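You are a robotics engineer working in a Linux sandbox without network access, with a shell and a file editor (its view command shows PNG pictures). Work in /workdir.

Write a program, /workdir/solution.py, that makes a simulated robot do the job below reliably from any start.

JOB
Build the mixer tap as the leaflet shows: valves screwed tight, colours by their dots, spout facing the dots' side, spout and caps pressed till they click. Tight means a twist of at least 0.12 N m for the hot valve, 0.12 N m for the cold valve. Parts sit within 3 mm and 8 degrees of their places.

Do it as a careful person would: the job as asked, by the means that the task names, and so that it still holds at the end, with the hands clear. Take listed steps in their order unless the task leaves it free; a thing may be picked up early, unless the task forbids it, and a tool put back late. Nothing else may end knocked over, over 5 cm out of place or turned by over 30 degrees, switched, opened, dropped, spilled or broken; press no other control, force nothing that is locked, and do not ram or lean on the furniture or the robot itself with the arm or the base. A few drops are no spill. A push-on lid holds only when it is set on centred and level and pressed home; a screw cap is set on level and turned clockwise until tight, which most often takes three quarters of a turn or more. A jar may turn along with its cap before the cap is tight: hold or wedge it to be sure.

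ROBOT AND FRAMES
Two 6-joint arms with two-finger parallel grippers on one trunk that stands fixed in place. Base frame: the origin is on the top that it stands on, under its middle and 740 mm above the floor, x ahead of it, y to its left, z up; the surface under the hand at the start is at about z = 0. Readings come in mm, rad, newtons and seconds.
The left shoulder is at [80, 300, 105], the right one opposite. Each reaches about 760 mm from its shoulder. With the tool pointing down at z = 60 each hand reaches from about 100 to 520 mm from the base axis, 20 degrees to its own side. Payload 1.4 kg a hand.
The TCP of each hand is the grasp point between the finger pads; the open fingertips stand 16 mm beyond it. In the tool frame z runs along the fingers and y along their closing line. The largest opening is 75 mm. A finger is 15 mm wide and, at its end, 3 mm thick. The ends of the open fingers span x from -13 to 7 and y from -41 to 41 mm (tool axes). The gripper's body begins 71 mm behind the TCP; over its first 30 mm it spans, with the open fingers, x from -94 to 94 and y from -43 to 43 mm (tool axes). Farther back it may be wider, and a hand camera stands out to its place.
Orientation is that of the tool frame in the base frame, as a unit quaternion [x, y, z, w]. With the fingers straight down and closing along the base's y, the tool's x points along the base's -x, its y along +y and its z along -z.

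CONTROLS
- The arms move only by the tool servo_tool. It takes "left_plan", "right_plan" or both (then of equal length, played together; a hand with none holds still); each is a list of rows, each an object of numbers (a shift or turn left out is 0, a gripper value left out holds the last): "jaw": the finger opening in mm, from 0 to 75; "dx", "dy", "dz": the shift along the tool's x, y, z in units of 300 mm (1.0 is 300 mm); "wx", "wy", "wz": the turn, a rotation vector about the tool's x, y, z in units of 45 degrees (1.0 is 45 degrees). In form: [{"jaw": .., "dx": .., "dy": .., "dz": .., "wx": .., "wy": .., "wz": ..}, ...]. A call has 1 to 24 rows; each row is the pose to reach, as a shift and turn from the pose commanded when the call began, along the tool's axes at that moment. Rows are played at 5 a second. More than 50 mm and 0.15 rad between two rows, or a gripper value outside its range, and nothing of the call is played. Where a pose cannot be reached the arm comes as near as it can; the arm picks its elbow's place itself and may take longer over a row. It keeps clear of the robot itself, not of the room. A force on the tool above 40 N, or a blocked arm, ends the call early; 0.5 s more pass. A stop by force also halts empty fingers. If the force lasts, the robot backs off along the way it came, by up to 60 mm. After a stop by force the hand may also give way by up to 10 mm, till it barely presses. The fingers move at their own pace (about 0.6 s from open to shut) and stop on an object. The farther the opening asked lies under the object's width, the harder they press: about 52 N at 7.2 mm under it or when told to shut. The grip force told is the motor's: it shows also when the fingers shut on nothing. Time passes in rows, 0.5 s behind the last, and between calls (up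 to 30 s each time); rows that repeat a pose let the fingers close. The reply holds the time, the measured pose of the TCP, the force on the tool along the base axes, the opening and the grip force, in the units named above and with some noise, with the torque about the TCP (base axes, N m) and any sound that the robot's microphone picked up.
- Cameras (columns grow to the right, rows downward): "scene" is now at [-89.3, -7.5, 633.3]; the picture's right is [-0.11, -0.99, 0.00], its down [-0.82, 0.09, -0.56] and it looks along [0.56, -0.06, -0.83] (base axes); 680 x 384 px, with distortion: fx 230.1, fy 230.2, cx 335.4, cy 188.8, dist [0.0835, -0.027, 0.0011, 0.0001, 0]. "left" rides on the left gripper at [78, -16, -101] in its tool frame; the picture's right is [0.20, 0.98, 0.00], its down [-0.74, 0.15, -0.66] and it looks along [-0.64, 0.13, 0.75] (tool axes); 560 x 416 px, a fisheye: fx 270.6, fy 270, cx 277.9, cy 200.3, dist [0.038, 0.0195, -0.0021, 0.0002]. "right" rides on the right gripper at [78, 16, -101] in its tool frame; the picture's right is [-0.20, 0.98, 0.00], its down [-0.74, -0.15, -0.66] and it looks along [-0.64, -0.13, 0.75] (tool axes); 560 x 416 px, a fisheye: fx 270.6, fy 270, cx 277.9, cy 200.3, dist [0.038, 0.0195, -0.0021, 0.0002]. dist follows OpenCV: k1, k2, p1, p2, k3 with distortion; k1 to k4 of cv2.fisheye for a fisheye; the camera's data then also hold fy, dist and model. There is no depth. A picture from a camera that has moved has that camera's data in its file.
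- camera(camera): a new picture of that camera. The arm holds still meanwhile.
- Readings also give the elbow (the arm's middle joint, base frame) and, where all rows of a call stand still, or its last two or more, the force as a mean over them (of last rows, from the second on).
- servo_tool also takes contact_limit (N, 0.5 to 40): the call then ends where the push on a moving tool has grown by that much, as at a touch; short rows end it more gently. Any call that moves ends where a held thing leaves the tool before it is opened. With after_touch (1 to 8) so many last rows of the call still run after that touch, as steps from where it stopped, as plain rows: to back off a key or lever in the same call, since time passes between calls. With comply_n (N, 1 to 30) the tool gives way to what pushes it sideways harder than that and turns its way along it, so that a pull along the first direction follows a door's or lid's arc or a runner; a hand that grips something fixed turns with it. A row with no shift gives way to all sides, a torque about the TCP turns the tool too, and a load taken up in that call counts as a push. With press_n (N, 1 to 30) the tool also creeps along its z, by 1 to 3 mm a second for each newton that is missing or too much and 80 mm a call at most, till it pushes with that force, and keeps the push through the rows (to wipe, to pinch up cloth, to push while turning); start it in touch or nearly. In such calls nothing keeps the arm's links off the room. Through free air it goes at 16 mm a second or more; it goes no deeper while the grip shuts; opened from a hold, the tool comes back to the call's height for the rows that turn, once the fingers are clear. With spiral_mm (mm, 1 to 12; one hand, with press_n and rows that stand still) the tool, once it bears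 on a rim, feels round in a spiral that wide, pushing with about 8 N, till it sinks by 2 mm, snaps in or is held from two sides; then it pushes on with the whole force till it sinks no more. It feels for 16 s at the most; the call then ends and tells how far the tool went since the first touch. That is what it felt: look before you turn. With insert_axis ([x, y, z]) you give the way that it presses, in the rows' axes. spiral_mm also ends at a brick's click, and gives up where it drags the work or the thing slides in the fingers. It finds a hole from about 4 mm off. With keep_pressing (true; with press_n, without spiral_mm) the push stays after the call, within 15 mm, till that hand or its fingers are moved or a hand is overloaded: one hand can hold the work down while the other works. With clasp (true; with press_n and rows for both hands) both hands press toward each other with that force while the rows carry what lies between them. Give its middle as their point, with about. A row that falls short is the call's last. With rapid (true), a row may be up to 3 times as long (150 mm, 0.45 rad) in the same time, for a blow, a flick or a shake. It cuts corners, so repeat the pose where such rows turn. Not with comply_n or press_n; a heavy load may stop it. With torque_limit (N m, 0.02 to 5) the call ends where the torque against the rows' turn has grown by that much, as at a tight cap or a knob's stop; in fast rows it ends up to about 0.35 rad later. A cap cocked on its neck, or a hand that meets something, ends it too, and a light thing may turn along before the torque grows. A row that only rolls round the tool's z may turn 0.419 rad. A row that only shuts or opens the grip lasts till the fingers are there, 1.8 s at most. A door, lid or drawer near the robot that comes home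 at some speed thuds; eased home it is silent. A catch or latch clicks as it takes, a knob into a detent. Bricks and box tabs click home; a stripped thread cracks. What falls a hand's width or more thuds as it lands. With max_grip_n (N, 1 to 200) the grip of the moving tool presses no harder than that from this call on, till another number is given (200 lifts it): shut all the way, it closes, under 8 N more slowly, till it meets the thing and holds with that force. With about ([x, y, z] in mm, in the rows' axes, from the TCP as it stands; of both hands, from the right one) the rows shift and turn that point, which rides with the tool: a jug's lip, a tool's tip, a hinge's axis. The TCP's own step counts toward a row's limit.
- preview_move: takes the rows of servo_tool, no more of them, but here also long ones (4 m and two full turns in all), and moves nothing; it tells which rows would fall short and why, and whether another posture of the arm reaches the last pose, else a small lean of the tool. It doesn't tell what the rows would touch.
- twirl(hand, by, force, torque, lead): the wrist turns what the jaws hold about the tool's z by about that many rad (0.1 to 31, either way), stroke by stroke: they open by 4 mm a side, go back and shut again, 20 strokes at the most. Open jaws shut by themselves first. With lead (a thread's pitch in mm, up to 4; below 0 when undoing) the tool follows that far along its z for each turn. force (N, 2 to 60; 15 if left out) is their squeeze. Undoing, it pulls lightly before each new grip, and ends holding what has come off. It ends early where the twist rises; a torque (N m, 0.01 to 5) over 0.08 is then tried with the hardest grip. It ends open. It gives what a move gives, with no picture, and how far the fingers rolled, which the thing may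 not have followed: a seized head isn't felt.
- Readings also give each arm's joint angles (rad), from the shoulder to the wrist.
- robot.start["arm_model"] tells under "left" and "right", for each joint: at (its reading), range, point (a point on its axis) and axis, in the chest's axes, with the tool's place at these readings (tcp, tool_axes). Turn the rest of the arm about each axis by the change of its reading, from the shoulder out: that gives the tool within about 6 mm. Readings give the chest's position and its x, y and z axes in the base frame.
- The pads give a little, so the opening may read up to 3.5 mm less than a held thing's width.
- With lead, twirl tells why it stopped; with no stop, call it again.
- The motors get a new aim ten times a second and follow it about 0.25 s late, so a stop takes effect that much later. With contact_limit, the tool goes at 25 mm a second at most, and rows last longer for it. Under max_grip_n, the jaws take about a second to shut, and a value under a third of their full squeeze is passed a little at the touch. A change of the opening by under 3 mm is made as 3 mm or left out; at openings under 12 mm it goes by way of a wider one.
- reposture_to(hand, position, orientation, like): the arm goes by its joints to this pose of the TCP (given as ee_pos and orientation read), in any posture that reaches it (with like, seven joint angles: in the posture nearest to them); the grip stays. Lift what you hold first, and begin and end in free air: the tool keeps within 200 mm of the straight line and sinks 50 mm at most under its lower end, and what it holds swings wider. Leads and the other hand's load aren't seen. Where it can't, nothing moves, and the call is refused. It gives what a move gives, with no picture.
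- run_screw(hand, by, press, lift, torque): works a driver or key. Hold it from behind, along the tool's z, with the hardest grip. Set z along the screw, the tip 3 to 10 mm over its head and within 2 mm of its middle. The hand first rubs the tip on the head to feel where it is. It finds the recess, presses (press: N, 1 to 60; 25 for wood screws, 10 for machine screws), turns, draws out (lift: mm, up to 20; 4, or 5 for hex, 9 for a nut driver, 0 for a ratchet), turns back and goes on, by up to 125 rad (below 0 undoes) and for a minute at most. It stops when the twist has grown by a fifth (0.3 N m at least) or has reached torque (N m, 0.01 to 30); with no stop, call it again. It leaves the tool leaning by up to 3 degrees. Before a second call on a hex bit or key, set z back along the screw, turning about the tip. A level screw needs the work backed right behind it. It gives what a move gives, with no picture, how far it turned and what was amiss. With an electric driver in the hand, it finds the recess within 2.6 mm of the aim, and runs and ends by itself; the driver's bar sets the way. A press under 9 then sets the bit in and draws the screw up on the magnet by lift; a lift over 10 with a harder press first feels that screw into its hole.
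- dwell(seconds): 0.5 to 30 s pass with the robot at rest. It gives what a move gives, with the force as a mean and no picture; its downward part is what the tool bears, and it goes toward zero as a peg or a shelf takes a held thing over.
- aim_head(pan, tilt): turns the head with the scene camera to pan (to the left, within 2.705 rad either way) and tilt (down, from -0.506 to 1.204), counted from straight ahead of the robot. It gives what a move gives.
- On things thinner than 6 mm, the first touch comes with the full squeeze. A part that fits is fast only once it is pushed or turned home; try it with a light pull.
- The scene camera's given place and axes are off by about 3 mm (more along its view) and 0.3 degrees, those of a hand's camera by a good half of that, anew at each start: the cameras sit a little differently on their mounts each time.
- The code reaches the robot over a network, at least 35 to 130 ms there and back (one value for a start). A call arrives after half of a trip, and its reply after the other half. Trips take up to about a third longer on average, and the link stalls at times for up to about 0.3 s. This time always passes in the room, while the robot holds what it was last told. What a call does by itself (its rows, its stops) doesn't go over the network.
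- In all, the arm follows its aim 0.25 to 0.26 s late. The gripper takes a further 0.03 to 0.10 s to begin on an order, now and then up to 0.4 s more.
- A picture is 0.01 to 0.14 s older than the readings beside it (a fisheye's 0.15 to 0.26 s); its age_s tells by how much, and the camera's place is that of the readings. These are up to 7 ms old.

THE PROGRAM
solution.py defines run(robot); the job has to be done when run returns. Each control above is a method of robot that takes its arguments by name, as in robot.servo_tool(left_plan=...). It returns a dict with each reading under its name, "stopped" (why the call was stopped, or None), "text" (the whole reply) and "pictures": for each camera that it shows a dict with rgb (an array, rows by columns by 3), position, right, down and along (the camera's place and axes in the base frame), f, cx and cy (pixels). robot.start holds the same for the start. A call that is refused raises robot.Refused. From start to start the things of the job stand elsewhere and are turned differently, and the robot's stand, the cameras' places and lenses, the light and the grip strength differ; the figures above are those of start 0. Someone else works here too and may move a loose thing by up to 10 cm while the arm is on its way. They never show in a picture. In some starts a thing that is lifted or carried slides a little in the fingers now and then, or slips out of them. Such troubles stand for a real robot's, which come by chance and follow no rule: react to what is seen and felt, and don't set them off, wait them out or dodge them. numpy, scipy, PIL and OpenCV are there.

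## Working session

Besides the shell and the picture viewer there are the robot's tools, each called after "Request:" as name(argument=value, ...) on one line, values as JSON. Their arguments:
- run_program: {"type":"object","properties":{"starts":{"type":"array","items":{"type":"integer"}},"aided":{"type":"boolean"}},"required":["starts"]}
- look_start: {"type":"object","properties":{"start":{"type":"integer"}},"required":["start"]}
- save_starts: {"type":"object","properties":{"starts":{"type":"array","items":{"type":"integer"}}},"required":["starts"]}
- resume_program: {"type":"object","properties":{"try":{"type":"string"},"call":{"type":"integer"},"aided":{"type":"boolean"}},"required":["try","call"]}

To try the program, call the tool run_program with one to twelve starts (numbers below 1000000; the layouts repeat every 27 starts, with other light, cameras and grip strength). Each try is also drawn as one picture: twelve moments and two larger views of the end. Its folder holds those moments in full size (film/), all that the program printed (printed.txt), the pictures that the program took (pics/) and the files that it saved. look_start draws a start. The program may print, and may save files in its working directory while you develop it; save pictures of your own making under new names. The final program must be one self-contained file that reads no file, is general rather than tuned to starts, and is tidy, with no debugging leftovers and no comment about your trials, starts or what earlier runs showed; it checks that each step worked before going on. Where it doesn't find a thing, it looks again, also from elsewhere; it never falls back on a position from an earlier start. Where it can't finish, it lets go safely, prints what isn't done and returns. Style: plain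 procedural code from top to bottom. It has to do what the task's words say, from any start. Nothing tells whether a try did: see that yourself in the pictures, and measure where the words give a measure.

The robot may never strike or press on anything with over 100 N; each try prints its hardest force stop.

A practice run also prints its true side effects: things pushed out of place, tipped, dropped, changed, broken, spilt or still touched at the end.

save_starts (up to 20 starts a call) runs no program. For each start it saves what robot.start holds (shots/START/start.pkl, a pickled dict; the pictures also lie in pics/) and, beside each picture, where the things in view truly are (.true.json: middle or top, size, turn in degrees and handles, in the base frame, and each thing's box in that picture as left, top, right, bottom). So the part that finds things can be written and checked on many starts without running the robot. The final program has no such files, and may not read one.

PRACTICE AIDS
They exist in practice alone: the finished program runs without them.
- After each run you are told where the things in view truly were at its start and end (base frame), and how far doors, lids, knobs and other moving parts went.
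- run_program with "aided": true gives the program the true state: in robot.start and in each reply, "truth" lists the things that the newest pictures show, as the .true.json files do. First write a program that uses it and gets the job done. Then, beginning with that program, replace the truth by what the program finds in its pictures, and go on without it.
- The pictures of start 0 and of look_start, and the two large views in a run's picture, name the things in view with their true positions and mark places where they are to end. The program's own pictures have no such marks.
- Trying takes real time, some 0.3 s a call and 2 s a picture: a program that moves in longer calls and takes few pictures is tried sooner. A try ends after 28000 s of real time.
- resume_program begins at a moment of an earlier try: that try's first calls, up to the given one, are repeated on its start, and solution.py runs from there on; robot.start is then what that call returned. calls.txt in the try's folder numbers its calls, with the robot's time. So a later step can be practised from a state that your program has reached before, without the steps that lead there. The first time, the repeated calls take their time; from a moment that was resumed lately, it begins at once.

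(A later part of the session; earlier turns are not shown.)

```bash
cd /workdir && cat src/d_move.py && cat sub.py && cat mk.sh && cat fl.sh
```

```text
# ------------------------------------------------------------------ moving

PARK = np.array([0.0, -0.2, 0.8, 0.0, np.pi / 2, 0.0])


def call(name, **arguments):
    try:
        reply = getattr(NOW["robot"], name)(**arguments)
    except NOW["robot"].Refused as refusal:
        reply = dict(stopped="refused", text=str(refusal))
    NOW.update(reply)
    NOW["clicked"] = NOW.get("clicked") or "snap" in reply["text"] or "click" in reply["text"]
    return reply


def send(hand, readings, jaw=None, fresh=False, **options):
    """Plays poses given as the motors would read them. True if no row was stopped or fell short.

    In free air a fresh start from the measured pose takes out the droop; in touch the command is followed on.
    The fingers move only once they are clear of where they began."""
    arm, start = ARM[hand], read_pose(hand)
    if fresh or arm["aim"] is None:
        arm["aim"] = start
    for first in range(0, len(readings), 24):
        rows = []
        for k, pose in enumerate(readings[first:first + 24], first):
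            shift, R = chain(inverse(arm["aim"]), pose)
            values = np.r_[shift / 300, turn_vector(R) / (np.pi / 4)]
            rows.append(dict(zip(("dx", "dy", "dz", "wx", "wy", "wz"), values.tolist())))
            if jaw is not None and (length(pose[0] - start[0]) > 70 or k > len(readings) - 4):
                rows[-1]["jaw"] = float(np.clip(jaw, 0, 75))
        reply = call("servo_tool", **{hand + "_plan": rows}, **options)
        if reply["stopped"] or "out of reach" in reply["text"] or "leant on" in reply["text"]:
            arm["aim"] = None
            return False
        arm["aim"] = pose
    return True


def as_read(hand, pose):
    return forward(hand, joints_for(hand, pose)[0])[0]


def between(a, b, step, hold):
    """Poses on the straight way from a to b, with b repeated."""
    vector = turn_vector(a[1].T @ b[1])
    count = int(max(length(b[0] - a[0]) / step, length(vector) / 0.1)) + 1
    shares = np.r_[np.arange(1, count + 1) / count, np.ones(hold)]
    return [(a[0] + t * (b[0] - a[0]), a[1] @ turn(t * vector)) for t in shares]


def slide(hand, pose, step=12.0, fresh=False):
    """Takes the real tool to a pose in a straight line."""
    start = read_pose(hand) if fresh or ARM[hand]["aim"] is None else ARM[hand]["aim"]
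    return send(hand, between(start, as_read(hand, pose), step, 2), fresh=fresh)


def nudge(hand, shift, step=4.0):
    """Shifts the commanded pose, whatever the tool bears on."""
    start = ARM[hand]["aim"] or read_pose(hand)
    return send(hand, between(start, shifted(start, shift), step, 1))


def bear_down(hand, force, shift):
    """Keeps up a downward push while the tool slowly makes this shift."""
    start = ARM[hand]["aim"] or read_pose(hand)
    rows = [shifted(start, share * shift) for share in np.arange(1, 9) / 8]
    return send(hand, rows, press_n=force, insert_axis=(read_pose(hand)[1].T @ -UP).tolist())


def settle(hand, pose, within=0.5):
    """Moves to a near pose in free air, and again while the soft joints leave the tool off it."""
    for _ in range(3):
        if not slide(hand, pose, fresh=True):
            return False
        if length(tool_pose(hand)[0] - pose[0]) < within:
            break
    return True


def follow(hand, corners, jaw=None):
    readings = []
    for a, b in zip(corners, corners[1:]):
        for count in range(1, 400):
            P, R = forward(hand, a + np.linspace(0, 1, count + 1)[:, None] * (b - a))[0]
            if length(np.diff(P, axis=0)).max() < 32 and length(turn_vector(R[:-1].transpose(0, 2, 1) @ R[1:])).max() < 0.11:
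                break
        readings += list(zip(P[1:], R[1:])) + [(P[-1], R[-1])]
    return send(hand, readings + readings[-1:], jaw, fresh=True)


def back_out(hand, load):
    """Shifts a hand that is in a tight place in the direction that gives it the most room."""
    tool, solids = tool_pose(hand), obstacles(hand)
    now = clearance(hand, joints(hand), opening(hand), solids, load, 0.02)[0]
    shifts = np.linspace(6, 48, 8)[:, None, None] * unit(RANDOM.normal(0.5 * UP, 1, (300, 3)))
    q, room = joints_for(hand, (tool[0] + shifts.reshape(-1, 3), np.tile(tool[1], (shifts.size // 3, 1, 1))))
    gaps = clearance(hand, q, opening(hand), solids, load, 0.02).reshape(8, -1, 2)
    good = (gaps > np.minimum(now - 1.5, 3)).all((0, 2)) & (room.reshape(8, -1) > 0.01).all(0) & (gaps[-1, :, 1] > now[1] + 3)
    if now.min() < 15 and good.any():
        slide(hand, shifted(tool, shifts[-1, np.where(good, gaps[-1].min(1), -99).argmax()]), step=8, fresh=True)


def travel(hand, goal, jaw=None):
    """Takes the arm to these joint readings by a way that is clear of everything. False if it didn't get there."""
    arm = ARM[hand]
    held = arm["held"]
    load = held and load_balls(held["kind"], held["in_hand"])
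    margin, slack = (20, 0.02) if arm["calibrated"] else (35, 0.08)
    for share in (1.8, 1, 0.9, 0.5):
        path = plan_path(hand, joints(hand), goal, max(jaw or 0, opening(hand)), obstacles(hand), load, margin * share, slack)
        if not path and share == 1:
            back_out(hand, load)
        if path and follow(hand, path, jaw):
            return True
        if path and "out of reach" not in NOW["text"]:
            return False
        if path:
            gaps = [length((joint_line(a, b) - joints(hand)) * LEVERS).min() for a, b in zip(path, path[1:])]
            follow(hand, [joints(hand), path[np.argmin(gaps)]])
    arm["barred"].append(goal)
    return False


def reach(hand, pose, jaw=None):
    q, room = joints_for(hand, pose)
    if room <= 0:
        ARM[hand]["barred"].append(q)
    return room > 0 and travel(hand, q, jaw)


def set_jaw(hand, jaw, force=200):
    call("servo_tool", **{hand + "_plan": [{"jaw": float(np.clip(jaw, 0, 75))}] * 3}, max_grip_n=force)
    return opening(hand)


def is_parked(hand):
    return length((joints(hand) - PARK) * LEVERS) < 40


def park(hand):
    return is_parked(hand) or travel(hand, PARK)


def raise_arm(hand):
    """Stands the arm upright over its foot. It keeps within the room it takes up at the start, so this needs no map."""
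    start = joints(hand)
    lifted = np.r_[start[0], PARK[1:3], start[3:]]
    follow(hand, [start, lifted, np.r_[start[0], PARK[1:]], PARK])


def _p(f): return '/workdir/src/'+f+('' if f.endswith('.py') else '.py')
def sub(f,a,b,n=1):
    s=open(_p(f)).read(); assert a in s,(f,a); open(_p(f),'w').write(s.replace(a,b) if n==0 else s.replace(a,b,n))
def swap(f,start,end,new):
    s=open(_p(f)).read(); a=s.index(start); b=s.index(end,a+1) if end else len(s); open(_p(f),'w').write(s[:a]+new+s[b:])
#!/bin/sh
# mk.sh [final | file.py]
cd /workdir
if [ "$1" = final ]; then cat src/*.py > solution.py; else cat src/[a-y]_*.py dbg.py ${1:-src/z_run.py} dbg_end.py > solution.py; fi
python3 -m pyflakes solution.py 2>/dev/null | head; python3 -c "import solution"
#!/bin/sh
# fl.sh run from to
awk -v a=$2 -v b=$3 '$1>=a && $1<=b' runs/$1/log.txt | grep -v "measure_held pic -> True\|  grip " | sed 's/cross_check pic \[[^]]*\] t[0-9]* ->/cc/; s/  */ /g' | cut -c1-${4:-150}
```

```bash
cd /workdir && ls runs/063_start109/pics | tail -30; tail -60 runs/063_start109/calls.txt | cut -c1-220
```

```text
820_right.json
820_right.png
821_left.json
821_left.png
824_right.json
824_right.png
825_left.json
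825_left.png
836_right.json
836_right.png
837_left.json
837_left.png
841_left.json
841_left.png
846_left.json
846_left.png
849_left.json
849_left.png
855_left.json
855_left.png
887_right.json
887_right.png
892_left.json
892_left.png
894_left.json
894_left.png
897_left.json
897_left.png
899_left.json
899_left.png
783 1636.9 s camera
784 1640.9 s servo_tool
785 1648.1 s servo_tool
786 1653.5 s servo_tool
787 1654.8 s servo_tool
788 1654.9 s camera
789 1658.4 s servo_tool
790 1662.1 s servo_tool
791 1662.2 s camera
792 1665.7 s servo_tool
793 1672.6 s servo_tool
794 1678.0 s servo_tool
795 1678.8 s servo_tool
796 1678.9 s camera
797 1681.8 s servo_tool
798 1687.5 s servo_tool
799 1691.5 s servo_tool
800 1692.5 s servo_tool
801 1693.5 s servo_tool
802 1694.5 s servo_tool
803 1695.5 s servo_tool
804 1696.5 s servo_tool
805 1697.4 s servo_tool
806 1698.4 s servo_tool
807 1699.4 s servo_tool
808 1700.3 s servo_tool
809 1701.3 s servo_tool
810 1702.3 s servo_tool
811 1703.2 s servo_tool
812 1704.2 s servo_tool
813 1705.2 s servo_tool
814 1706.2 s servo_tool
815 1707.2 s servo_tool
816 1708.2 s servo_tool
817 1709.2 s servo_tool
818 1710.2 s servo_tool
819 1711.1 s servo_tool
820 1712.1 s servo_tool
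821 1713.1 s servo_tool
822 1714.1 s servo_tool
823 1715.0 s servo_tool
824 1716.0 s servo_tool
825 1717.0 s servo_tool
826 1718.3 s servo_tool
827 1720.3 s servo_tool
828 1720.3 s camera
829 1726.5 s servo_tool
830 1728.9 s servo_tool
831 1734.4 s servo_tool
832 1736.4 s servo_tool
833 1736.5 s camera
834 1739.9 s servo_tool
835 1740.0 s camera
836 1747.5 s servo_tool
837 1751.3 s servo_tool
838 1751.3 s camera
839 1755.1 s servo_tool
840 1755.2 s camera
841 1761.8 s servo_tool
842 1765.0 s servo_tool
```

```bash
cd /workdir && grep -n camera runs/063_start109/calls.txt | tail -16; python3 - <<'E'
import glob,cv2,numpy as np
fs=sorted(glob.glob('runs/063_start109/pics/*.png'),key=lambda f:int(f.split('/')[-1].split('_')[0]))[-12:]
ims=[]
for f in fs:
    im=cv2.resize(cv2.imread(f),(560,416)); cv2.putText(im,f.split('/')[-1],(5,20),0,0.7,(0,255,255),2); ims.append(im)
cv2.imwrite('/tmp/m.png',np.vstack([np.hstack(ims[i:i+3]) for i in range(0,12,3)]))
E
```

```text
749:749 1591.1 s camera
762:762 1604.7 s camera
763:763 1606.0 s camera
766:766 1608.9 s camera
767:767 1610.1 s camera
778:778 1621.7 s camera
779:779 1623.0 s camera
783:783 1636.9 s camera
788:788 1654.9 s camera
791:791 1662.2 s camera
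796:796 1678.9 s camera
828:828 1720.3 s camera
833:833 1736.5 s camera
835:835 1740.0 s camera
838:838 1751.3 s camera
840:840 1755.2 s camera
```

View /tmp/m.png

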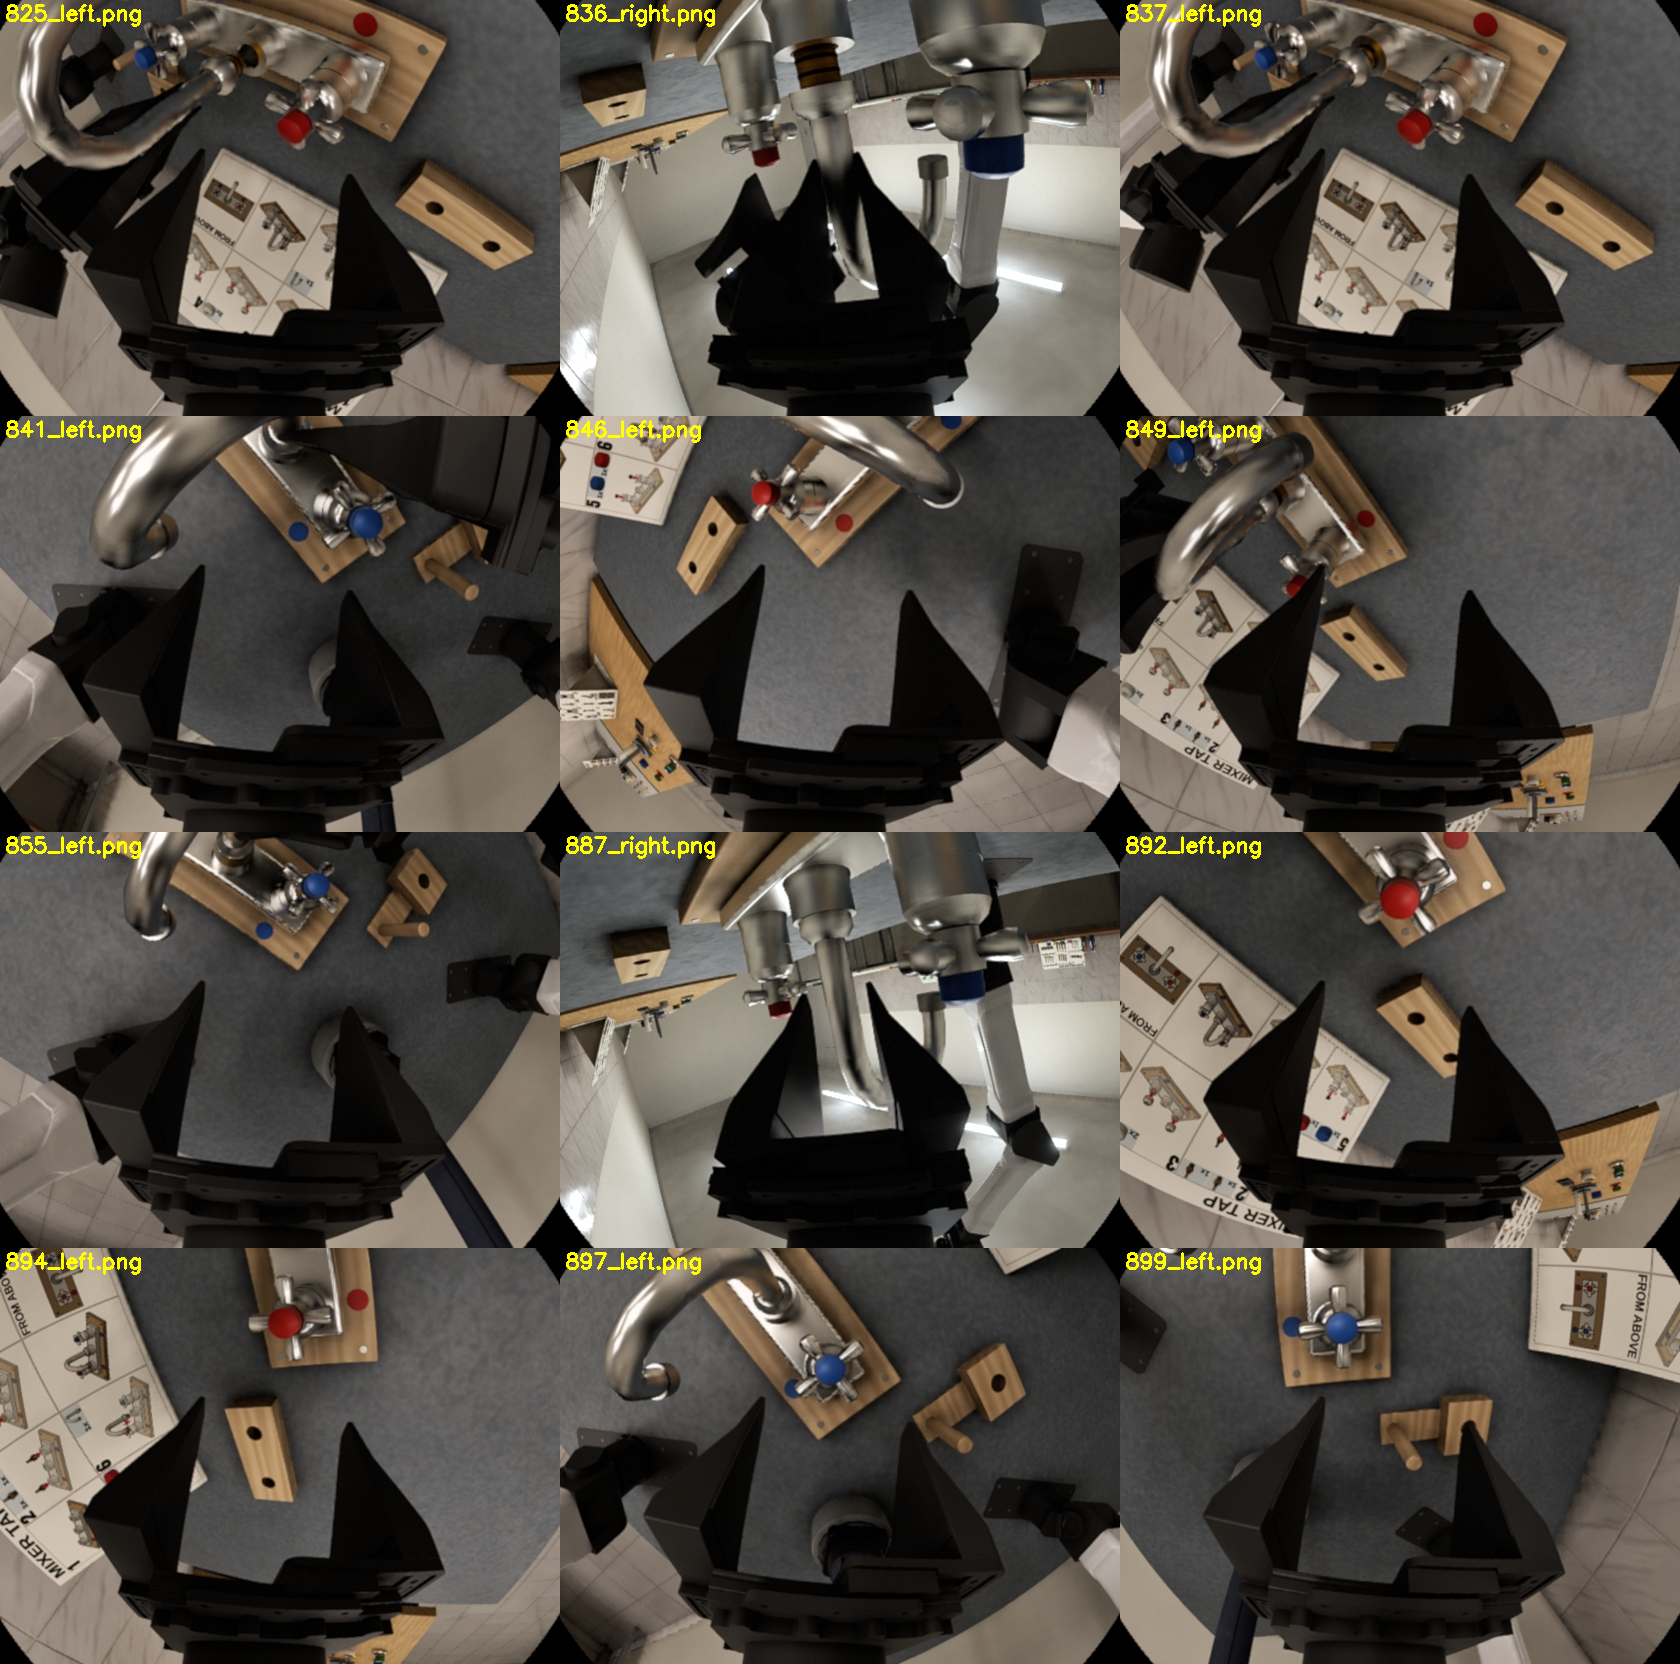

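```bash
cd /workdir && cat src/e_picture.py | sed -n 1,160p && cat src/i_calibrate.py && cat runs/063_start109/pics/841_left.json
```

```text
# ------------------------------------------------------------------ pictures

MIDDLE = np.array([330.0, 0.0, 0.0])


def project(picture, P):
    """Pixels of points given in the base frame."""
    x, y, z = np.moveaxis((P - picture["eye"]) @ picture["axes"], -1, 0)
    k = picture["dist"]
    if picture["model"] == "fisheye":
        r = np.hypot(x, y) + 1e-9
        angle = np.arctan2(r, z)
        a2 = np.minimum(angle, 1.5) ** 2
        scale = angle * (1 + a2 * (k[0] + a2 * (k[1] + a2 * (k[2] + a2 * k[3])))) / r
        u, v = x * scale, y * scale
    else:
        x, y = x / np.maximum(z, 1), y / np.maximum(z, 1)
        r2 = np.minimum(x * x + y * y, 3.5)
        scale = 1 + r2 * (k[0] + r2 * (k[1] + r2 * k[4]))
        u = x * scale + 2 * k[2] * x * y + k[3] * (r2 + 2 * x * x)
        v = y * scale + k[2] * (r2 + 2 * y * y) + 2 * k[3] * x * y
    return np.stack([picture["cx"] + picture["f"] * u, picture["cy"] + picture["fy"] * v], -1)


def sample(image, uv, how=cv2.INTER_LINEAR):
    """The image's values at these pixels; zero outside it."""
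    flat = np.clip(uv, -50, 2000).reshape(-1, 2).astype(np.float32)
    values = cv2.remap(image, np.resize(flat, (len(flat) // 1024 + 1, 1024, 2)), None, how)
    return values.reshape((-1,) + image.shape[2:])[:len(flat)].reshape(uv.shape[:-1] + image.shape[2:])


def usable(picture, uv):
    return sample(picture["open"], uv, cv2.INTER_NEAREST) > 0


def hidden(eye, P, solids, start=2.5):
    """Which points have a solid between them and the eye."""
    span = length(eye - P)
    rays, hit = unit(eye - P), np.zeros(len(P), bool)
    for shape in solids:
        size = length(shape[1] + shape[3] * FLAT)
        t = ((shape[0] - P) * rays).sum(-1)
        k = np.nonzero(~hit & (length(P + t[:, None] * rays - shape[0]) < size) & (t > -size))[0]
        t = np.maximum(t[k] - size, start)
        for _ in range(14):
            if not len(k):
                break
            gap = solid_distance(shape, P[k] + t[:, None] * rays[k])
            hit[k[(gap < 0.05) & (t < span[k])]] = True
            going = (gap >= 0.05) & (gap < 3 * size)
            k, t = k[going], (t + 1.1 * gap + 0.3)[going]
    return hit


def cover_up(picture, balls):
    """Takes the hull of these balls out of the picture's usable area."""
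    spokes = unit(np.array([(x, y, z) for x in (-1, 0, 1) for y in (-1, 0, 1) for z in (-1, 0, 1)]))
    P = (balls[:, None, :3] + balls[:, None, 3:] * spokes).reshape(-1, 3)
    P = P[unit(P - picture["eye"]) @ picture["axes"][:, 2] > 0.2]
    if len(P) > 2:
        cv2.fillConvexPoly(picture["open"], cv2.convexHull(np.round(project(picture, P)).astype(np.int32)), 0)


def cover_tool(picture, hand, tool, margin, body):
    """Takes a hand's fingers, and so many balls of its body, out of the picture's usable area."""
    balls, count = tool_balls(hand, opening(hand)) + [0, 0, 0, margin], len(FINGER)
    balls[:, :3] = tool[0] + balls[:, :3] @ tool[1].T
    for group in (balls[:count], balls[count:2 * count], balls[2 * count:2 * count + body]):
        cover_up(picture, group)


def place_camera(picture):
    """Sets a hand camera's place from the newest calibration."""
    if picture["camera"] in SIDE:
        picture["eye"], picture["axes"] = true_camera(picture["camera"], picture["q"])


def ramp(values, low, high):
    return np.clip((values - low) / (high - low), 0, 1)


def stuff_maps(picture, level, warm, red):
    """How much each pixel looks like each material, from 0 to 1. Brightness counts against the table nearby."""
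    small, spread = level[::4, ::4], picture["f"] * 12 / max(picture["eye"][2], 150)
    grey = (np.abs(cv2.blur(warm, (5, 5))) < 0.03)[::4, ::4] & (picture["open"][::4, ::4] > 0)
    shade = np.ones_like(small)
    for low, high in ((0.5, 1.8), (0.7, 1.35), (0.8, 1.2)):
        weight = (grey & (small > low * shade) & (small < high * shade)).astype(np.float32)
        shade = (cv2.GaussianBlur(weight * small, (0, 0), spread) + 0.004 * shade) / (cv2.GaussianBlur(weight, (0, 0), spread) + 0.004)
    bright = level / cv2.resize(shade, level.shape[::-1])
    light, dark, plain = ramp(bright, 1.12, 1.35), ramp(bright, 0.5, 0.3), ramp(np.abs(warm), 0.13, 0.08)
    ruddy = ramp(red - 0.55 * warm, 0.02, 0.1) * ramp(red, 0.12, 0.25)
    return dict(table=ramp(np.abs(warm), 0.07, 0.035) * (1 - light) * (1 - dark), metal=np.maximum(light, 0.6 * dark) * plain,
                dark=dark, paper=ramp(bright, 1.2, 1.5) * plain, wood=ramp(warm, 0.06, 0.11) * ramp(warm, 0.3, 0.22), red=ruddy,
                brass=ramp(warm, 0.12, 0.24) * (1 - ruddy), blue=ramp(warm, -0.04, -0.13))


def table_colour(picture, rgb):
    """The colour of the bare table: the largest cool and evenly tinted share of what lies in its plane."""
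    P = np.stack(np.meshgrid(np.arange(-50, 800, 11.0), np.arange(-700, 700, 11.0), 0), -1).reshape(-1, 3)
    P = P[usable(picture, project(picture, P)) & (length(P - (WORLD["board"] or (MIDDLE,))[0]) < 450)]
    P = P[~hidden(picture["eye"], P, table_solids())]
    colours = sample(cv2.blur(rgb, (5, 5)), project(picture, P)) if len(P) > 30 else rgb[picture["open"] > 0]
    colours = colours[colours.sum(1) >= np.percentile(colours.sum(1), 15)] + 1
    tint = (colours[:, 0] - colours[:, 2]) / colours.sum(1)
    cool = np.percentile(tint, 25)
    for _ in range(3):
        bare = np.abs(tint - cool) <= max(0.018, np.abs(tint - cool).min())
        cool = np.median(tint[bare])
    return np.median(colours[bare], 0)


def develop(camera, data):
    """A picture with the table's colour turned to (1, 1, 1), and the robot masked out or listed as solids in the way.

    Bright light washes the colours out. The head's search goes by them alone, so its pictures get their contrast back."""
    given = np.array(data["position"], float), turn(turn_vector(np.array([data["right"], data["down"], data["along"]]).T))
    picture = dict(data, camera=camera, eye=given[0], axes=given[1], solids=[])
    rgb = data["rgb"].astype(np.float32)
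    picture["open"] = np.zeros(rgb.shape[:2], np.uint8)
    picture["open"][2:-2, 2:-2] = 1
    if camera in SIDE:
        rows, columns = np.indices(rgb.shape[:2])
        picture["open"][np.hypot(columns - data["cx"], rows - data["cy"]) > 292] = 0
        picture["q"] = joints(camera)
        if ARM[camera]["held"]:
            picture["solids"] = moved(hand_solids(camera), tool_pose(camera))
        else:
            cover_tool(picture, camera, chain(given, inverse(ARM[camera]["mount"])), 1.5, 21)
        place_camera(picture)
    for hand in set(SIDE) - {camera}:
        if camera in SIDE and not is_parked(hand):
            picture["solids"] += arm_solids(hand, joints(hand))
            continue
        tool, arm = arm_balls(hand, joints(hand))
        links = np.c_[np.vstack([arm_foot(hand) + 30 * UP, arm]), np.r_[45, ARM_RADII]]
        for i in range(len(links) - 1):
            cover_up(picture, links[i:i + 2])
        cover_tool(picture, hand, tool, 10, 99)
    table = table_colour(picture, rgb)
    contrast = 1.0 if camera in SIDE else max(1.0, float(table.mean()) / 92)
    image = cv2.GaussianBlur((rgb / table) ** contrast, (0, 0), 0.7)
    total = image.sum(2) + 0.35
    warm, red = (image[..., 0] - image[..., 2]) / total, (image[..., 0] - image[..., 1]) / total
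    picture.update(image=image, warm=warm, red=red)
    picture["stuff"] = stuff_maps(picture, image.mean(2), warm, red)
    return picture


def photograph(camera):
    return develop(camera, call("camera", camera=camera)["pictures"][camera])


def note_mounts(start):
    for hand in SIDE:
        data = start["pictures"][hand]
        axes = turn(turn_vector(np.array([data["right"], data["down"], data["along"]]).T))
        ARM[hand]["mount"] = np.array([77.7, -16.1 * SIDE[hand], -101.0]), read_pose(hand)[1].T @ axes


# ------------------------------------------------------------------ hand camera views and calibration

FIX_SPREAD = np.r_[np.radians([0.7, 0.7, 1.0, 3.5, 3.5, 3.5]), [4.0] * 3, [1.5, 1.5, 2.5], np.radians([0.2] * 3)]


def view_options(hand, target, near, far, *without, openness=3):
    """Joint readings from which the hand's camera sees a point past the fingers, each with a score."""
    count = 12000
    axes = turn(RANDOM.normal(0, 0.55, (count, 3)) * FLAT) @ tool_axes(RANDOM.uniform(-np.pi, np.pi, count), 0)
    sight = RANDOM.uniform([-0.52, -0.45, 1], [-0.22, 0.45, 1], (count, 3))
    distance = RANDOM.uniform(near, far, count)
    eye = target - distance[:, None] * (axes @ unit(sight)[..., None])[..., 0]
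    q, room = joints_for(hand, (eye - axes @ ARM[hand]["mount"][0], axes))
    score = 2 * unit(eye - target)[:, 2] - distance / 200 - np.abs(sight[:, 1]) - 5
    for barred in ARM[hand]["barred"]:
        room[length((q - barred) * LEVERS) < 45] = 0
    good = np.nonzero((room > 0.04) & (eye[:, 2] > 0.3 * distance))[0][:600]
    if len(good):
        margin, slack = (14, 0.02) if ARM[hand]["calibrated"] else (35, 0.08)
        gaps = clearance(hand, q[good], 75, obstacles(hand), slack=slack)
        score[good] += np.minimum(gaps[:, 1], 40) / 25
        good = good[(gaps > [margin + WORLD["clutter"], margin]).all(1)]
    blocking = obstacles(hand, *without) + POST + arm_mount(hand)[:1]
    spots = target + np.vstack([circle(10, 0, 6), np.zeros(3)])
    shown = np.mean([~hidden(eye[good], np.tile(spot, (len(good), 1)), blocking, 6) for spot in spots], 0)
    return q[good], score[good] + openness * shown


def solve_calibration():
    """Fits the board's place and both arms' errors to all the views of the board so far."""
    views, guess = WORLD["board_views"], WORLD["board_guess"]

    def unpack(x):
        fixes = {}
        for hand, values in zip(SIDE, (x[3:18], x[18:])):
            fixes[hand] = fix = values * FIX_SPREAD
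            fix[6:9] -= forward(hand, HOME + fix[:6])[0][0] - forward(hand, HOME)[0][0]
        return (guess[0] + 5 * x[:3] * FLAT, rot(2, 0.02 * x[2]) @ guess[1]), fixes

    groups = {hand: [np.array(values) for values in zip(*[view[1:] for view in views if view[0] == hand])] for hand in SIDE}

    def misfit(x):
        board, fixes = unpack(x)
        terms = [x]
        for hand, group in groups.items():
            if group:
                q, p, R, whiten = group
                seen = chain(true_camera(hand, q, fixes[hand]), (p, R))
                error = (whiten @ np.c_[seen[0] - board[0], turn_vector(seen[1] @ board[1].T)][..., None])[..., 0]
                size = (error ** 2).sum(1, keepdims=True) / 12 + 1e-9
                terms.append((error * np.sqrt(np.log1p(size) / size)).ravel())
        return np.concatenate(terms)

    WORLD["solution"] = least_squares(misfit, WORLD.get("solution", np.zeros(33)), max_nfev=25).x
    board, fixes = unpack(WORLD["solution"])
    WORLD["board"] = WORLD["fixtures"]["board"] = board
    for hand in SIDE:
        ARM[hand]["fix"] = fixes[hand]


def note_board(picture, fit):
    """Adds a fit of the board to the calibration."""
    hand = picture["camera"]
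    noise = doubt(fit["pose"], true_pose(hand, picture["q"])[0], 0.6, 0.2)
    cov = noise + np.linalg.inv(fit["info"] + np.diag([1e-3] * 3 + [30] * 3))
    seen = chain(inverse((picture["eye"], picture["axes"])), fit["pose"])
    WORLD["board_views"].append((hand, picture["q"], *seen, np.linalg.cholesky(np.linalg.inv(cov)).T))
    solve_calibration()
    place_camera(picture)


def measure_board(picture, rough, share=0.58, support=40):
    """The board as one picture shows it, or None. Before an arm is calibrated it may be far from where it is expected."""
    board, others = WORLD["board"], table_solids(WORLD["board"]) + held_solids()
    if rough:
        starts = [pose for _, pose in locate([picture], "board", board[0], 90, 3, yaw_of(board[1]) + np.radians(np.arange(-12, 13, 2)))]
        fits = [seek_outline(picture, "board", None, pose, doubt(pose, board[0], 12, 4), others, 10) for pose in starts]
        fits.append(seek_outline(picture, "board", None, board, doubt(board, picture["eye"], 10, 3.5), others, 40))
    else:
        fits = [seek_outline(picture, "board", None, board, doubt(board, picture["eye"], 3, 1), others, 8, 2)]
    fit = max(fits, key=lambda fit: fit["support"])
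    return fit if fit["share"] > share and fit["support"] > (90 if rough else support) else None


def calibrate(hand, wanted=8):
    """Looks at the board from postures that differ widely. Returns the pictures, with their cameras corrected."""
    target = WORLD["board"][0] + 70 * UP
    pictures, visited, good = [], [], 0
    for _ in range(2 * wanted):
        q, score = view_options(hand, target, 200 if good else 280, 380)
        if len(q) < 5:
            q, score = view_options(hand, target, 250, 620)
        if not len(q):
            break
        if visited:
            score = score + 4 * length((q[:, None] - np.array(visited)) * [1, 0.7, 0.7, 1, 1.3, 0.6]).min(1)
        visited.append(q[score.argmax()])
        if not travel(hand, visited[-1], 75):
            continue
        pictures.append(photograph(hand))
        fit = measure_board(pictures[-1], good < 4)
        if fit:
            note_board(pictures[-1], fit)
            good += 1
        if good >= wanted:
            break
    ARM[hand]["calibrated"] = good >= 4
    return pictures


{"position": [218.7, 118.2, 286.5], "right": [0.0848, -0.9946, 0.06], "down": [-0.8885, -0.0482, 0.4564], "along": [-0.451, -0.092, -0.8877], "f": 270.6, "cx": 277.9, "cy": 200.3, "fy": 270.0, "dist": [0.038, 0.0195, -0.0021, 0.0002], "model": "fisheye", "age_s": 0.193}
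```

```bash
cd /workdir && cat src/g_outline.py && grep -n "def view_options" -A42 src/c_plan.py
```

```text
# ------------------------------------------------------------------ outlines

# An outline is a table of rows: point, tangent, outward direction, and the kind of step the picture shows there.
PLAIN, WARM, RED, BLUE, DARK = range(5)
COLOUR = {"hot": RED, "cold": BLUE, None: PLAIN}
# The share of an outline that has to lie on edges, and the distance over the error across and along a view.
LEAST_SHARE = {"valve": 0.36, "cover": 0.38, "handle": 0.45, "cap": 0.6, "spout": 0.36, "block": 0.5, "stand": 0.45}
SHARPNESS = np.array([700.0, 700.0, 100.0])
# Profiles of the round parts: pairs of height and radius, from the foot up.
PROFILES = {
    "foot": [(0, 0), (0, 7.4), (1.8, 8.75)],
    "seal": [(2, 8.9), (5.2, 8.9)],
    "thread": [(5.5, 8.75), (18.5, 8.75)],
    "nut": [(19, 8.75), (19, 12.5), (21, 12.5), (34, 11.8), (34, 6.5)],
    "collar": [(34.5, 6.5), (45.8, 6.5), (45.8, 3)],
    "stem": [(46.5, 3), (68.5, 3), (70, 2), (70, 0)],
    "cover": [(0, 0), (0, 18.3), (16, 18.3), (22, 15.5), (26, 9.5), (26, 6.8)],
    "hub": [(0, 0), (0, 11), (17, 11), (17, 4.2)],
    "spoke": [(13, 3.6), (23, 5), (27, 4.8), (28.5, 3.5), (28.5, 0)],
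    "cap": [(0, 0), (0, 9.3), (9.8, 9.3), (12.3, 5), (12.3, 0)],
    "spigot": [(0, 0), (0, 10), (19, 10)],
    "bulb": [(19.4, 10), (19.4, 15.9), (28.2, 15.9), (35.5, 9)],
    "outlet": [(80.6, 0), (80.6, 10.8), (94.5, 10.8), (94.5, 9)],
}


def outline(P, tangent, outward, kind):
    return np.column_stack([P, np.broadcast_to(tangent, P.shape), np.broadcast_to(outward, P.shape), np.full(len(P), kind)])


def straight(a, b, outward, kind, gap):
    count = max(1, int(length(b - a) / gap + 0.5))
    return outline(a + (np.arange(count)[:, None] + 0.5) / count * (b - a), unit(b - a), outward, kind)


def ring(centre, radius, kind, gap=2.5):
    outward = circle(1, 0, max(10, int(2 * np.pi * radius / gap)))
    return outline(centre + radius * outward, np.cross(UP, outward), outward, kind)


def border(eye, z, radius, way, kind):
    """Where a colour ends round a cylinder, upward or downward, on the side that faces the eye."""
    rows = ring(z * UP, radius, kind, 1.6)
    rows = rows[(unit(eye - rows[:, :3]) * rows[:, 6:9]).sum(1) > 0.25]
    rows[:, 6:9] = way * UP
    return rows


def box_outline(eye, centre, half, kind):
    rows, axis = [], np.eye(3)
    for i, j, k in ((0, 1, 2), (1, 2, 0), (2, 0, 1)):
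        for a, b in ((1, 1), (1, -1), (-1, 1), (-1, -1)):
            if (a * (eye - centre)[i] > half[i]) != (b * (eye - centre)[j] > half[j]):
                edge = centre + a * half[i] * axis[i] + b * half[j] * axis[j]
                rows.append(straight(edge - half[k] * axis[k], edge + half[k] * axis[k], a * axis[i] + b * axis[j], kind, 5))
    return np.vstack(rows)


def lathe(eye, profile, kind, pose=(np.zeros(3), np.eye(3)), gap=1.6):
    """The contour of a round body as seen from the eye."""
    eye = (eye - pose[0]) @ pose[1]
    profile, rows = np.array(profile, float), [np.zeros((0, 10))]
    normals = unit(np.diff(profile, axis=0) * [1, -1])
    for (z, r), (z2, r2), (out, up) in zip(profile, profile[1:], normals):
        cosine = (r * out - up * (eye[2] - z)) / (out * np.hypot(*eye[:2]) + 1e-9)
        for angle in np.arctan2(eye[1], eye[0]) + np.arccos([cosine] if abs(cosine) < 1 else []) * np.array([[1], [-1]]):
            for way in rot(2, angle)[:, :, 0]:
                rows.append(straight(r * way + z * UP, r2 * way + z2 * UP, out * way + up * UP, kind, gap))
    for (z, r), below, above in zip(profile[1:], normals, normals[1:]):
        edge = ring(z * UP, r, kind, gap)
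        faces = [normal[0] * edge[:, 6:9] + normal[1] * UP for normal in (below, above)]
        facing = [((eye - edge[:, :3]) * face).sum(1) > 0 for face in faces]
        edge[:, 6:9] = faces[0] + faces[1]
        rows.append(edge[(facing[0] != facing[1]) & (below[0] * above[1] > below[1] * above[0])])
    rows = np.vstack(rows)
    return np.c_[pose[0] + rows[:, :3] @ pose[1].T, rows[:, 3:6] @ pose[1].T, rows[:, 6:9] @ pose[1].T, rows[:, 9]]


def outline_of(kind, side, eye):
    """What a thing shows of its edges, in its own frame, to an eye given in that frame."""
    if kind == "board":
        rows = [box_outline(eye, 7.5 * UP, [134.5, 54.4, 7.5], WARM)]
        rows += [ring(np.array([x, -40.8, 15]), 9.85, colour) for x, colour in ((-75, RED), (75, BLUE))]
        rows += [ring(screw, 3.85, PLAIN) for screw in patch([-122.2, 122.2], [-42, 42], 15.5)]
        rows += [ring(np.array([x, 0, SOCKET_TOP]), r, PLAIN, 3.5) for x in SOCKET_X.values() for r in (19.05, 9.7 if x else 10.5)]
    elif kind == "block":
        rows = [box_outline(eye, 13 * UP, [75, 30, 13], WARM)] + [ring(np.array([x, 0, 26]), 10.5, DARK) for x in BLOCK_HOLES]
    elif kind == "stand":
        rows = [box_outline(eye, centre, half, WARM) for centre, half, _, _ in SOLIDS["stand"][:2]]
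        rows += [lathe(eye, [(8, 8), (80, 8)], WARM, (SPOUT_ARC[-1] * FLAT, np.eye(3)), 4)]
    elif kind == "valve":
        rows = [lathe(eye, PROFILES[name], WARM) for name in ("foot", "thread", "nut", "stem")]
        rows += [lathe(eye, PROFILES[name], COLOUR[side]) for name in ("seal", "collar")]
        rows += [border(eye, z, r, way, COLOUR[side]) for z, r, way in ((2, 8.9, -1), (5.2, 8.9, 1), (34, 6.5, -1))]
    elif kind == "handle":
        rows = [lathe(eye, PROFILES["spoke"], PLAIN, (8.5 * UP, rot(2, a) @ rot(1, np.pi / 2))) for a in YAWS[::6]]
        rows += [lathe(eye, PROFILES["hub"], PLAIN), ring(17 * UP, 4.2, DARK, 1.6)]
    elif kind == "spout":
        line = np.vstack([SPOUT_LINE[:1], SPOUT_ARC, SPOUT_LINE[-1:] + 14 * UP])
        rows = [lathe(eye, [(0, 9), (length(b - a), 9)], PLAIN, (a, turn_onto(UP, b - a)), 3) for a, b in zip(line, line[1:])]
        rows += [lathe(eye, PROFILES["spigot"], WARM, gap=1.2), lathe(eye, PROFILES["bulb"], PLAIN)]
        rows += [lathe(eye, PROFILES["outlet"], PLAIN, (SPOUT_ARC[-1] * FLAT, np.eye(3)))]
    elif kind == "cover":
        rows = [lathe(eye, PROFILES["cover"], PLAIN)]
        rows += [ring(26 * UP, 6.8, DARK, 0.8)] if eye[2] > 26 else [ring(0 * UP, 14.2, PLAIN)] if eye[2] < 0 else []
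    else:
        rows = [lathe(eye, PROFILES["cap"], COLOUR[side], gap=1.2)]
    return np.vstack(rows)


def edge_response(picture, uv, normal, kind, width=0.6):
    """The strength of the step across each outline point, where it is of the kind expected."""
    inner, outer = (sample(picture["image"], uv + sign * width * normal, cv2.INTER_CUBIC) for sign in (-1, 1))
    step = length(inner - outer)
    a, b = uv - (width + 1.4) * normal, uv + (width + 1.4) * normal
    warm, red = (sample(picture[name], a) - sample(picture[name], b) for name in ("warm", "red"))
    gate = np.select([kind == WARM, kind == RED, kind == BLUE, kind == DARK],
                     [warm / 0.08, red / 0.1, -warm / 0.1, (outer - inner).sum(-1) / (step + 1e-6)], 1.0)
    return step * np.clip(gate, 0, 1) * usable(picture, a) * usable(picture, b)


def visible_outline(picture, kind, side, pose, others):
    """Points, pixels, outward normals in the picture and kinds of those outline points that the camera can see."""
    rows = outline_of(kind, side, (picture["eye"] - pose[0]) @ pose[1])
    P = pose[0] + rows[:, :3] @ pose[1].T
    uv = project(picture, P)
    along, outward = (project(picture, P + 0.05 * rows[:, i:i + 3] @ pose[1].T) - uv for i in (3, 6))
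    normal = unit(along[:, ::-1] * [-1, 1])
    normal *= np.where((normal * outward).sum(1) < 0, -1, 1)[:, None]
    seen = usable(picture, uv + 2 * normal) & usable(picture, uv - 2 * normal) & (length(along) > 0.01)
    core = [(c, np.maximum(half - 0.5, 0), R, max(r - 1.6, 0)) for c, half, R, r in moved(SOLIDS[kind], pose)]
    seen[seen] = ~hidden(picture["eye"], P[seen], core + others + picture["solids"])
    return P[seen], uv[seen], normal[seen], rows[seen, 9]


def nudged(pose, change):
    return pose[0] + change[:3], turn(change[3:]) @ pose[1]


def carried(cov, arm):
    """A covariance of shifts and turns about one point, told about a point this far from it."""
    spread = np.block([[np.eye(3), -np.cross(np.eye(3), arm)], [np.zeros((3, 3)), np.eye(3)]])
    return spread @ cov @ spread.T


def doubt(pose, pivot, shifts, turns, axes=np.eye(3)):
    """Covariance of a pose that may be shifted along, and turned about, axes through a pivot. Turns in degrees."""
    spread = np.kron(np.eye(2), axes) * np.r_[np.broadcast_to(shifts, 3), np.radians(np.broadcast_to(turns, 3))]
    return carried(spread @ spread.T, pose[0] - pivot)


def fit_outline(picture, kind, side, pose, cov, others, change=np.zeros(6), reaches=(6, 4, 2.5, 1.5, 1.5)):
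    """Moves a pose, as far as its covariance allows, till the thing's outline lies on the picture's edges."""
    prior = np.linalg.inv(cov)
    for reach in reaches:
        now = nudged(pose, change)
        P, uv, normal, kinds = visible_outline(picture, kind, side, now, others)
        if len(P) < 8:
            return dict(pose=pose, support=0, share=0, strain=0, merit=-99)
        steps, i = np.arange(-reach - 0.5, reach + 0.6, 0.25), np.arange(len(P))
        response = edge_response(picture, uv[:, None] + steps[:, None] * normal[:, None], normal[:, None], kinds[:, None])
        inner = response[:, 1:-1]
        peaks = inner * ((inner >= response[:, :-2]) & (inner > response[:, 2:]))
        j = (np.sqrt(peaks) * np.exp(-0.5 * (steps[1:-1] / reach) ** 2)).argmax(1)
        a, b, c = response[i, j], response[i, j + 1], response[i, j + 2]
        offset = steps[j + 1] + 0.125 * np.clip((a - c) / np.minimum(a - 2 * b + c, -1e-9), -1, 1)
        weight = ramp(peaks[i, j], 0.04, 0.19)
        slope = np.stack([((project(picture, P + 0.05 * e) - uv) * normal).sum(1) / 0.05 for e in np.eye(3)], 1)
        J = np.c_[slope, np.cross(P - now[0], slope)]
        step, scale = np.zeros(6), max(0.5, reach / 3.5)
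        for _ in range(6):
            w = 0.25 * weight / (1 + ((offset - J @ step) / scale) ** 2) ** 1.5 / scale ** 2
            info = J.T @ (J * w[:, None])
            step = np.linalg.solve(info + prior, J.T @ (w * offset) - prior @ change)
        change = np.r_[change[:3] + step[:3], turn_vector(turn(step[3:]) @ turn(change[3:]))]
    support, strain = (weight * np.exp(-0.5 * ((offset - J @ step) / 0.7) ** 2)).sum(), change @ prior @ change
    return dict(pose=nudged(pose, change), change=change, info=info, cov=np.linalg.inv(info + prior), support=support,
                share=support / len(P), strain=strain, merit=support - 0.35 * len(P) - strain / 2)


def seek_outline(picture, kind, side, pose, cov, others, reach, count=3):
    """Fits an outline from the few shifts in the picture, up to reach pixels, at which it lies best on edges."""
    P, uv, normal, kinds = visible_outline(picture, kind, side, pose, others)
    if len(P) < 8:
        return fit_outline(picture, kind, side, pose, cov, others)
    P, uv, normal, kinds = (values[::len(P) // 130 + 1] for values in (P, uv, normal, kinds))
    shifts = np.stack(np.meshgrid(*[np.arange(-reach, reach + 0.1, 2.0)] * 2), -1)
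    response = np.minimum(edge_response(picture, uv + shifts[:, :, None], normal, kinds, 1.5), 0.5)
    score = (response @ np.where(kinds == PLAIN, 0.4, 1)).astype(np.float32)
    peaks = score >= cv2.dilate(score, np.ones((5, 5)))
    slope = np.stack([(project(picture, P + 0.05 * e) - uv) / 0.05 for e in np.eye(3)], -1)
    J = np.concatenate([slope, np.cross((P - pose[0])[:, None], slope)], -1).mean(0)
    gain = cov @ J.T @ np.linalg.inv(J @ cov @ J.T + np.eye(2))
    fits = [fit_outline(picture, kind, side, pose, cov, others, gain @ shift)
            for shift in shifts[peaks][np.argsort(-score[peaks])[:count]]]
    return max(fits, key=lambda fit: fit["merit"])


def refine(picture, kind, side, pose, cov, blur, others, reach):
    """A pose and its covariance, bettered by a picture whose own errors have the covariance blur. None if it doesn't show."""
    way = pose[0] - picture["eye"]
    blur = blur + doubt(pose, pose[0], length(way) / SHARPNESS, 0.3, turn_onto(UP, way))
    fit = seek_outline(picture, kind, side, pose, cov + blur, others, reach)
    if fit["share"] < LEAST_SHARE[kind] or fit["support"] < 8 or fit["strain"] > 16:
        return None
    gain = cov @ np.linalg.inv(cov + blur)
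    return dict(fit, pose=nudged(pose, gain @ fit["change"]), cov=cov - gain @ (cov + blur - fit["cov"]) @ gain.T)
```

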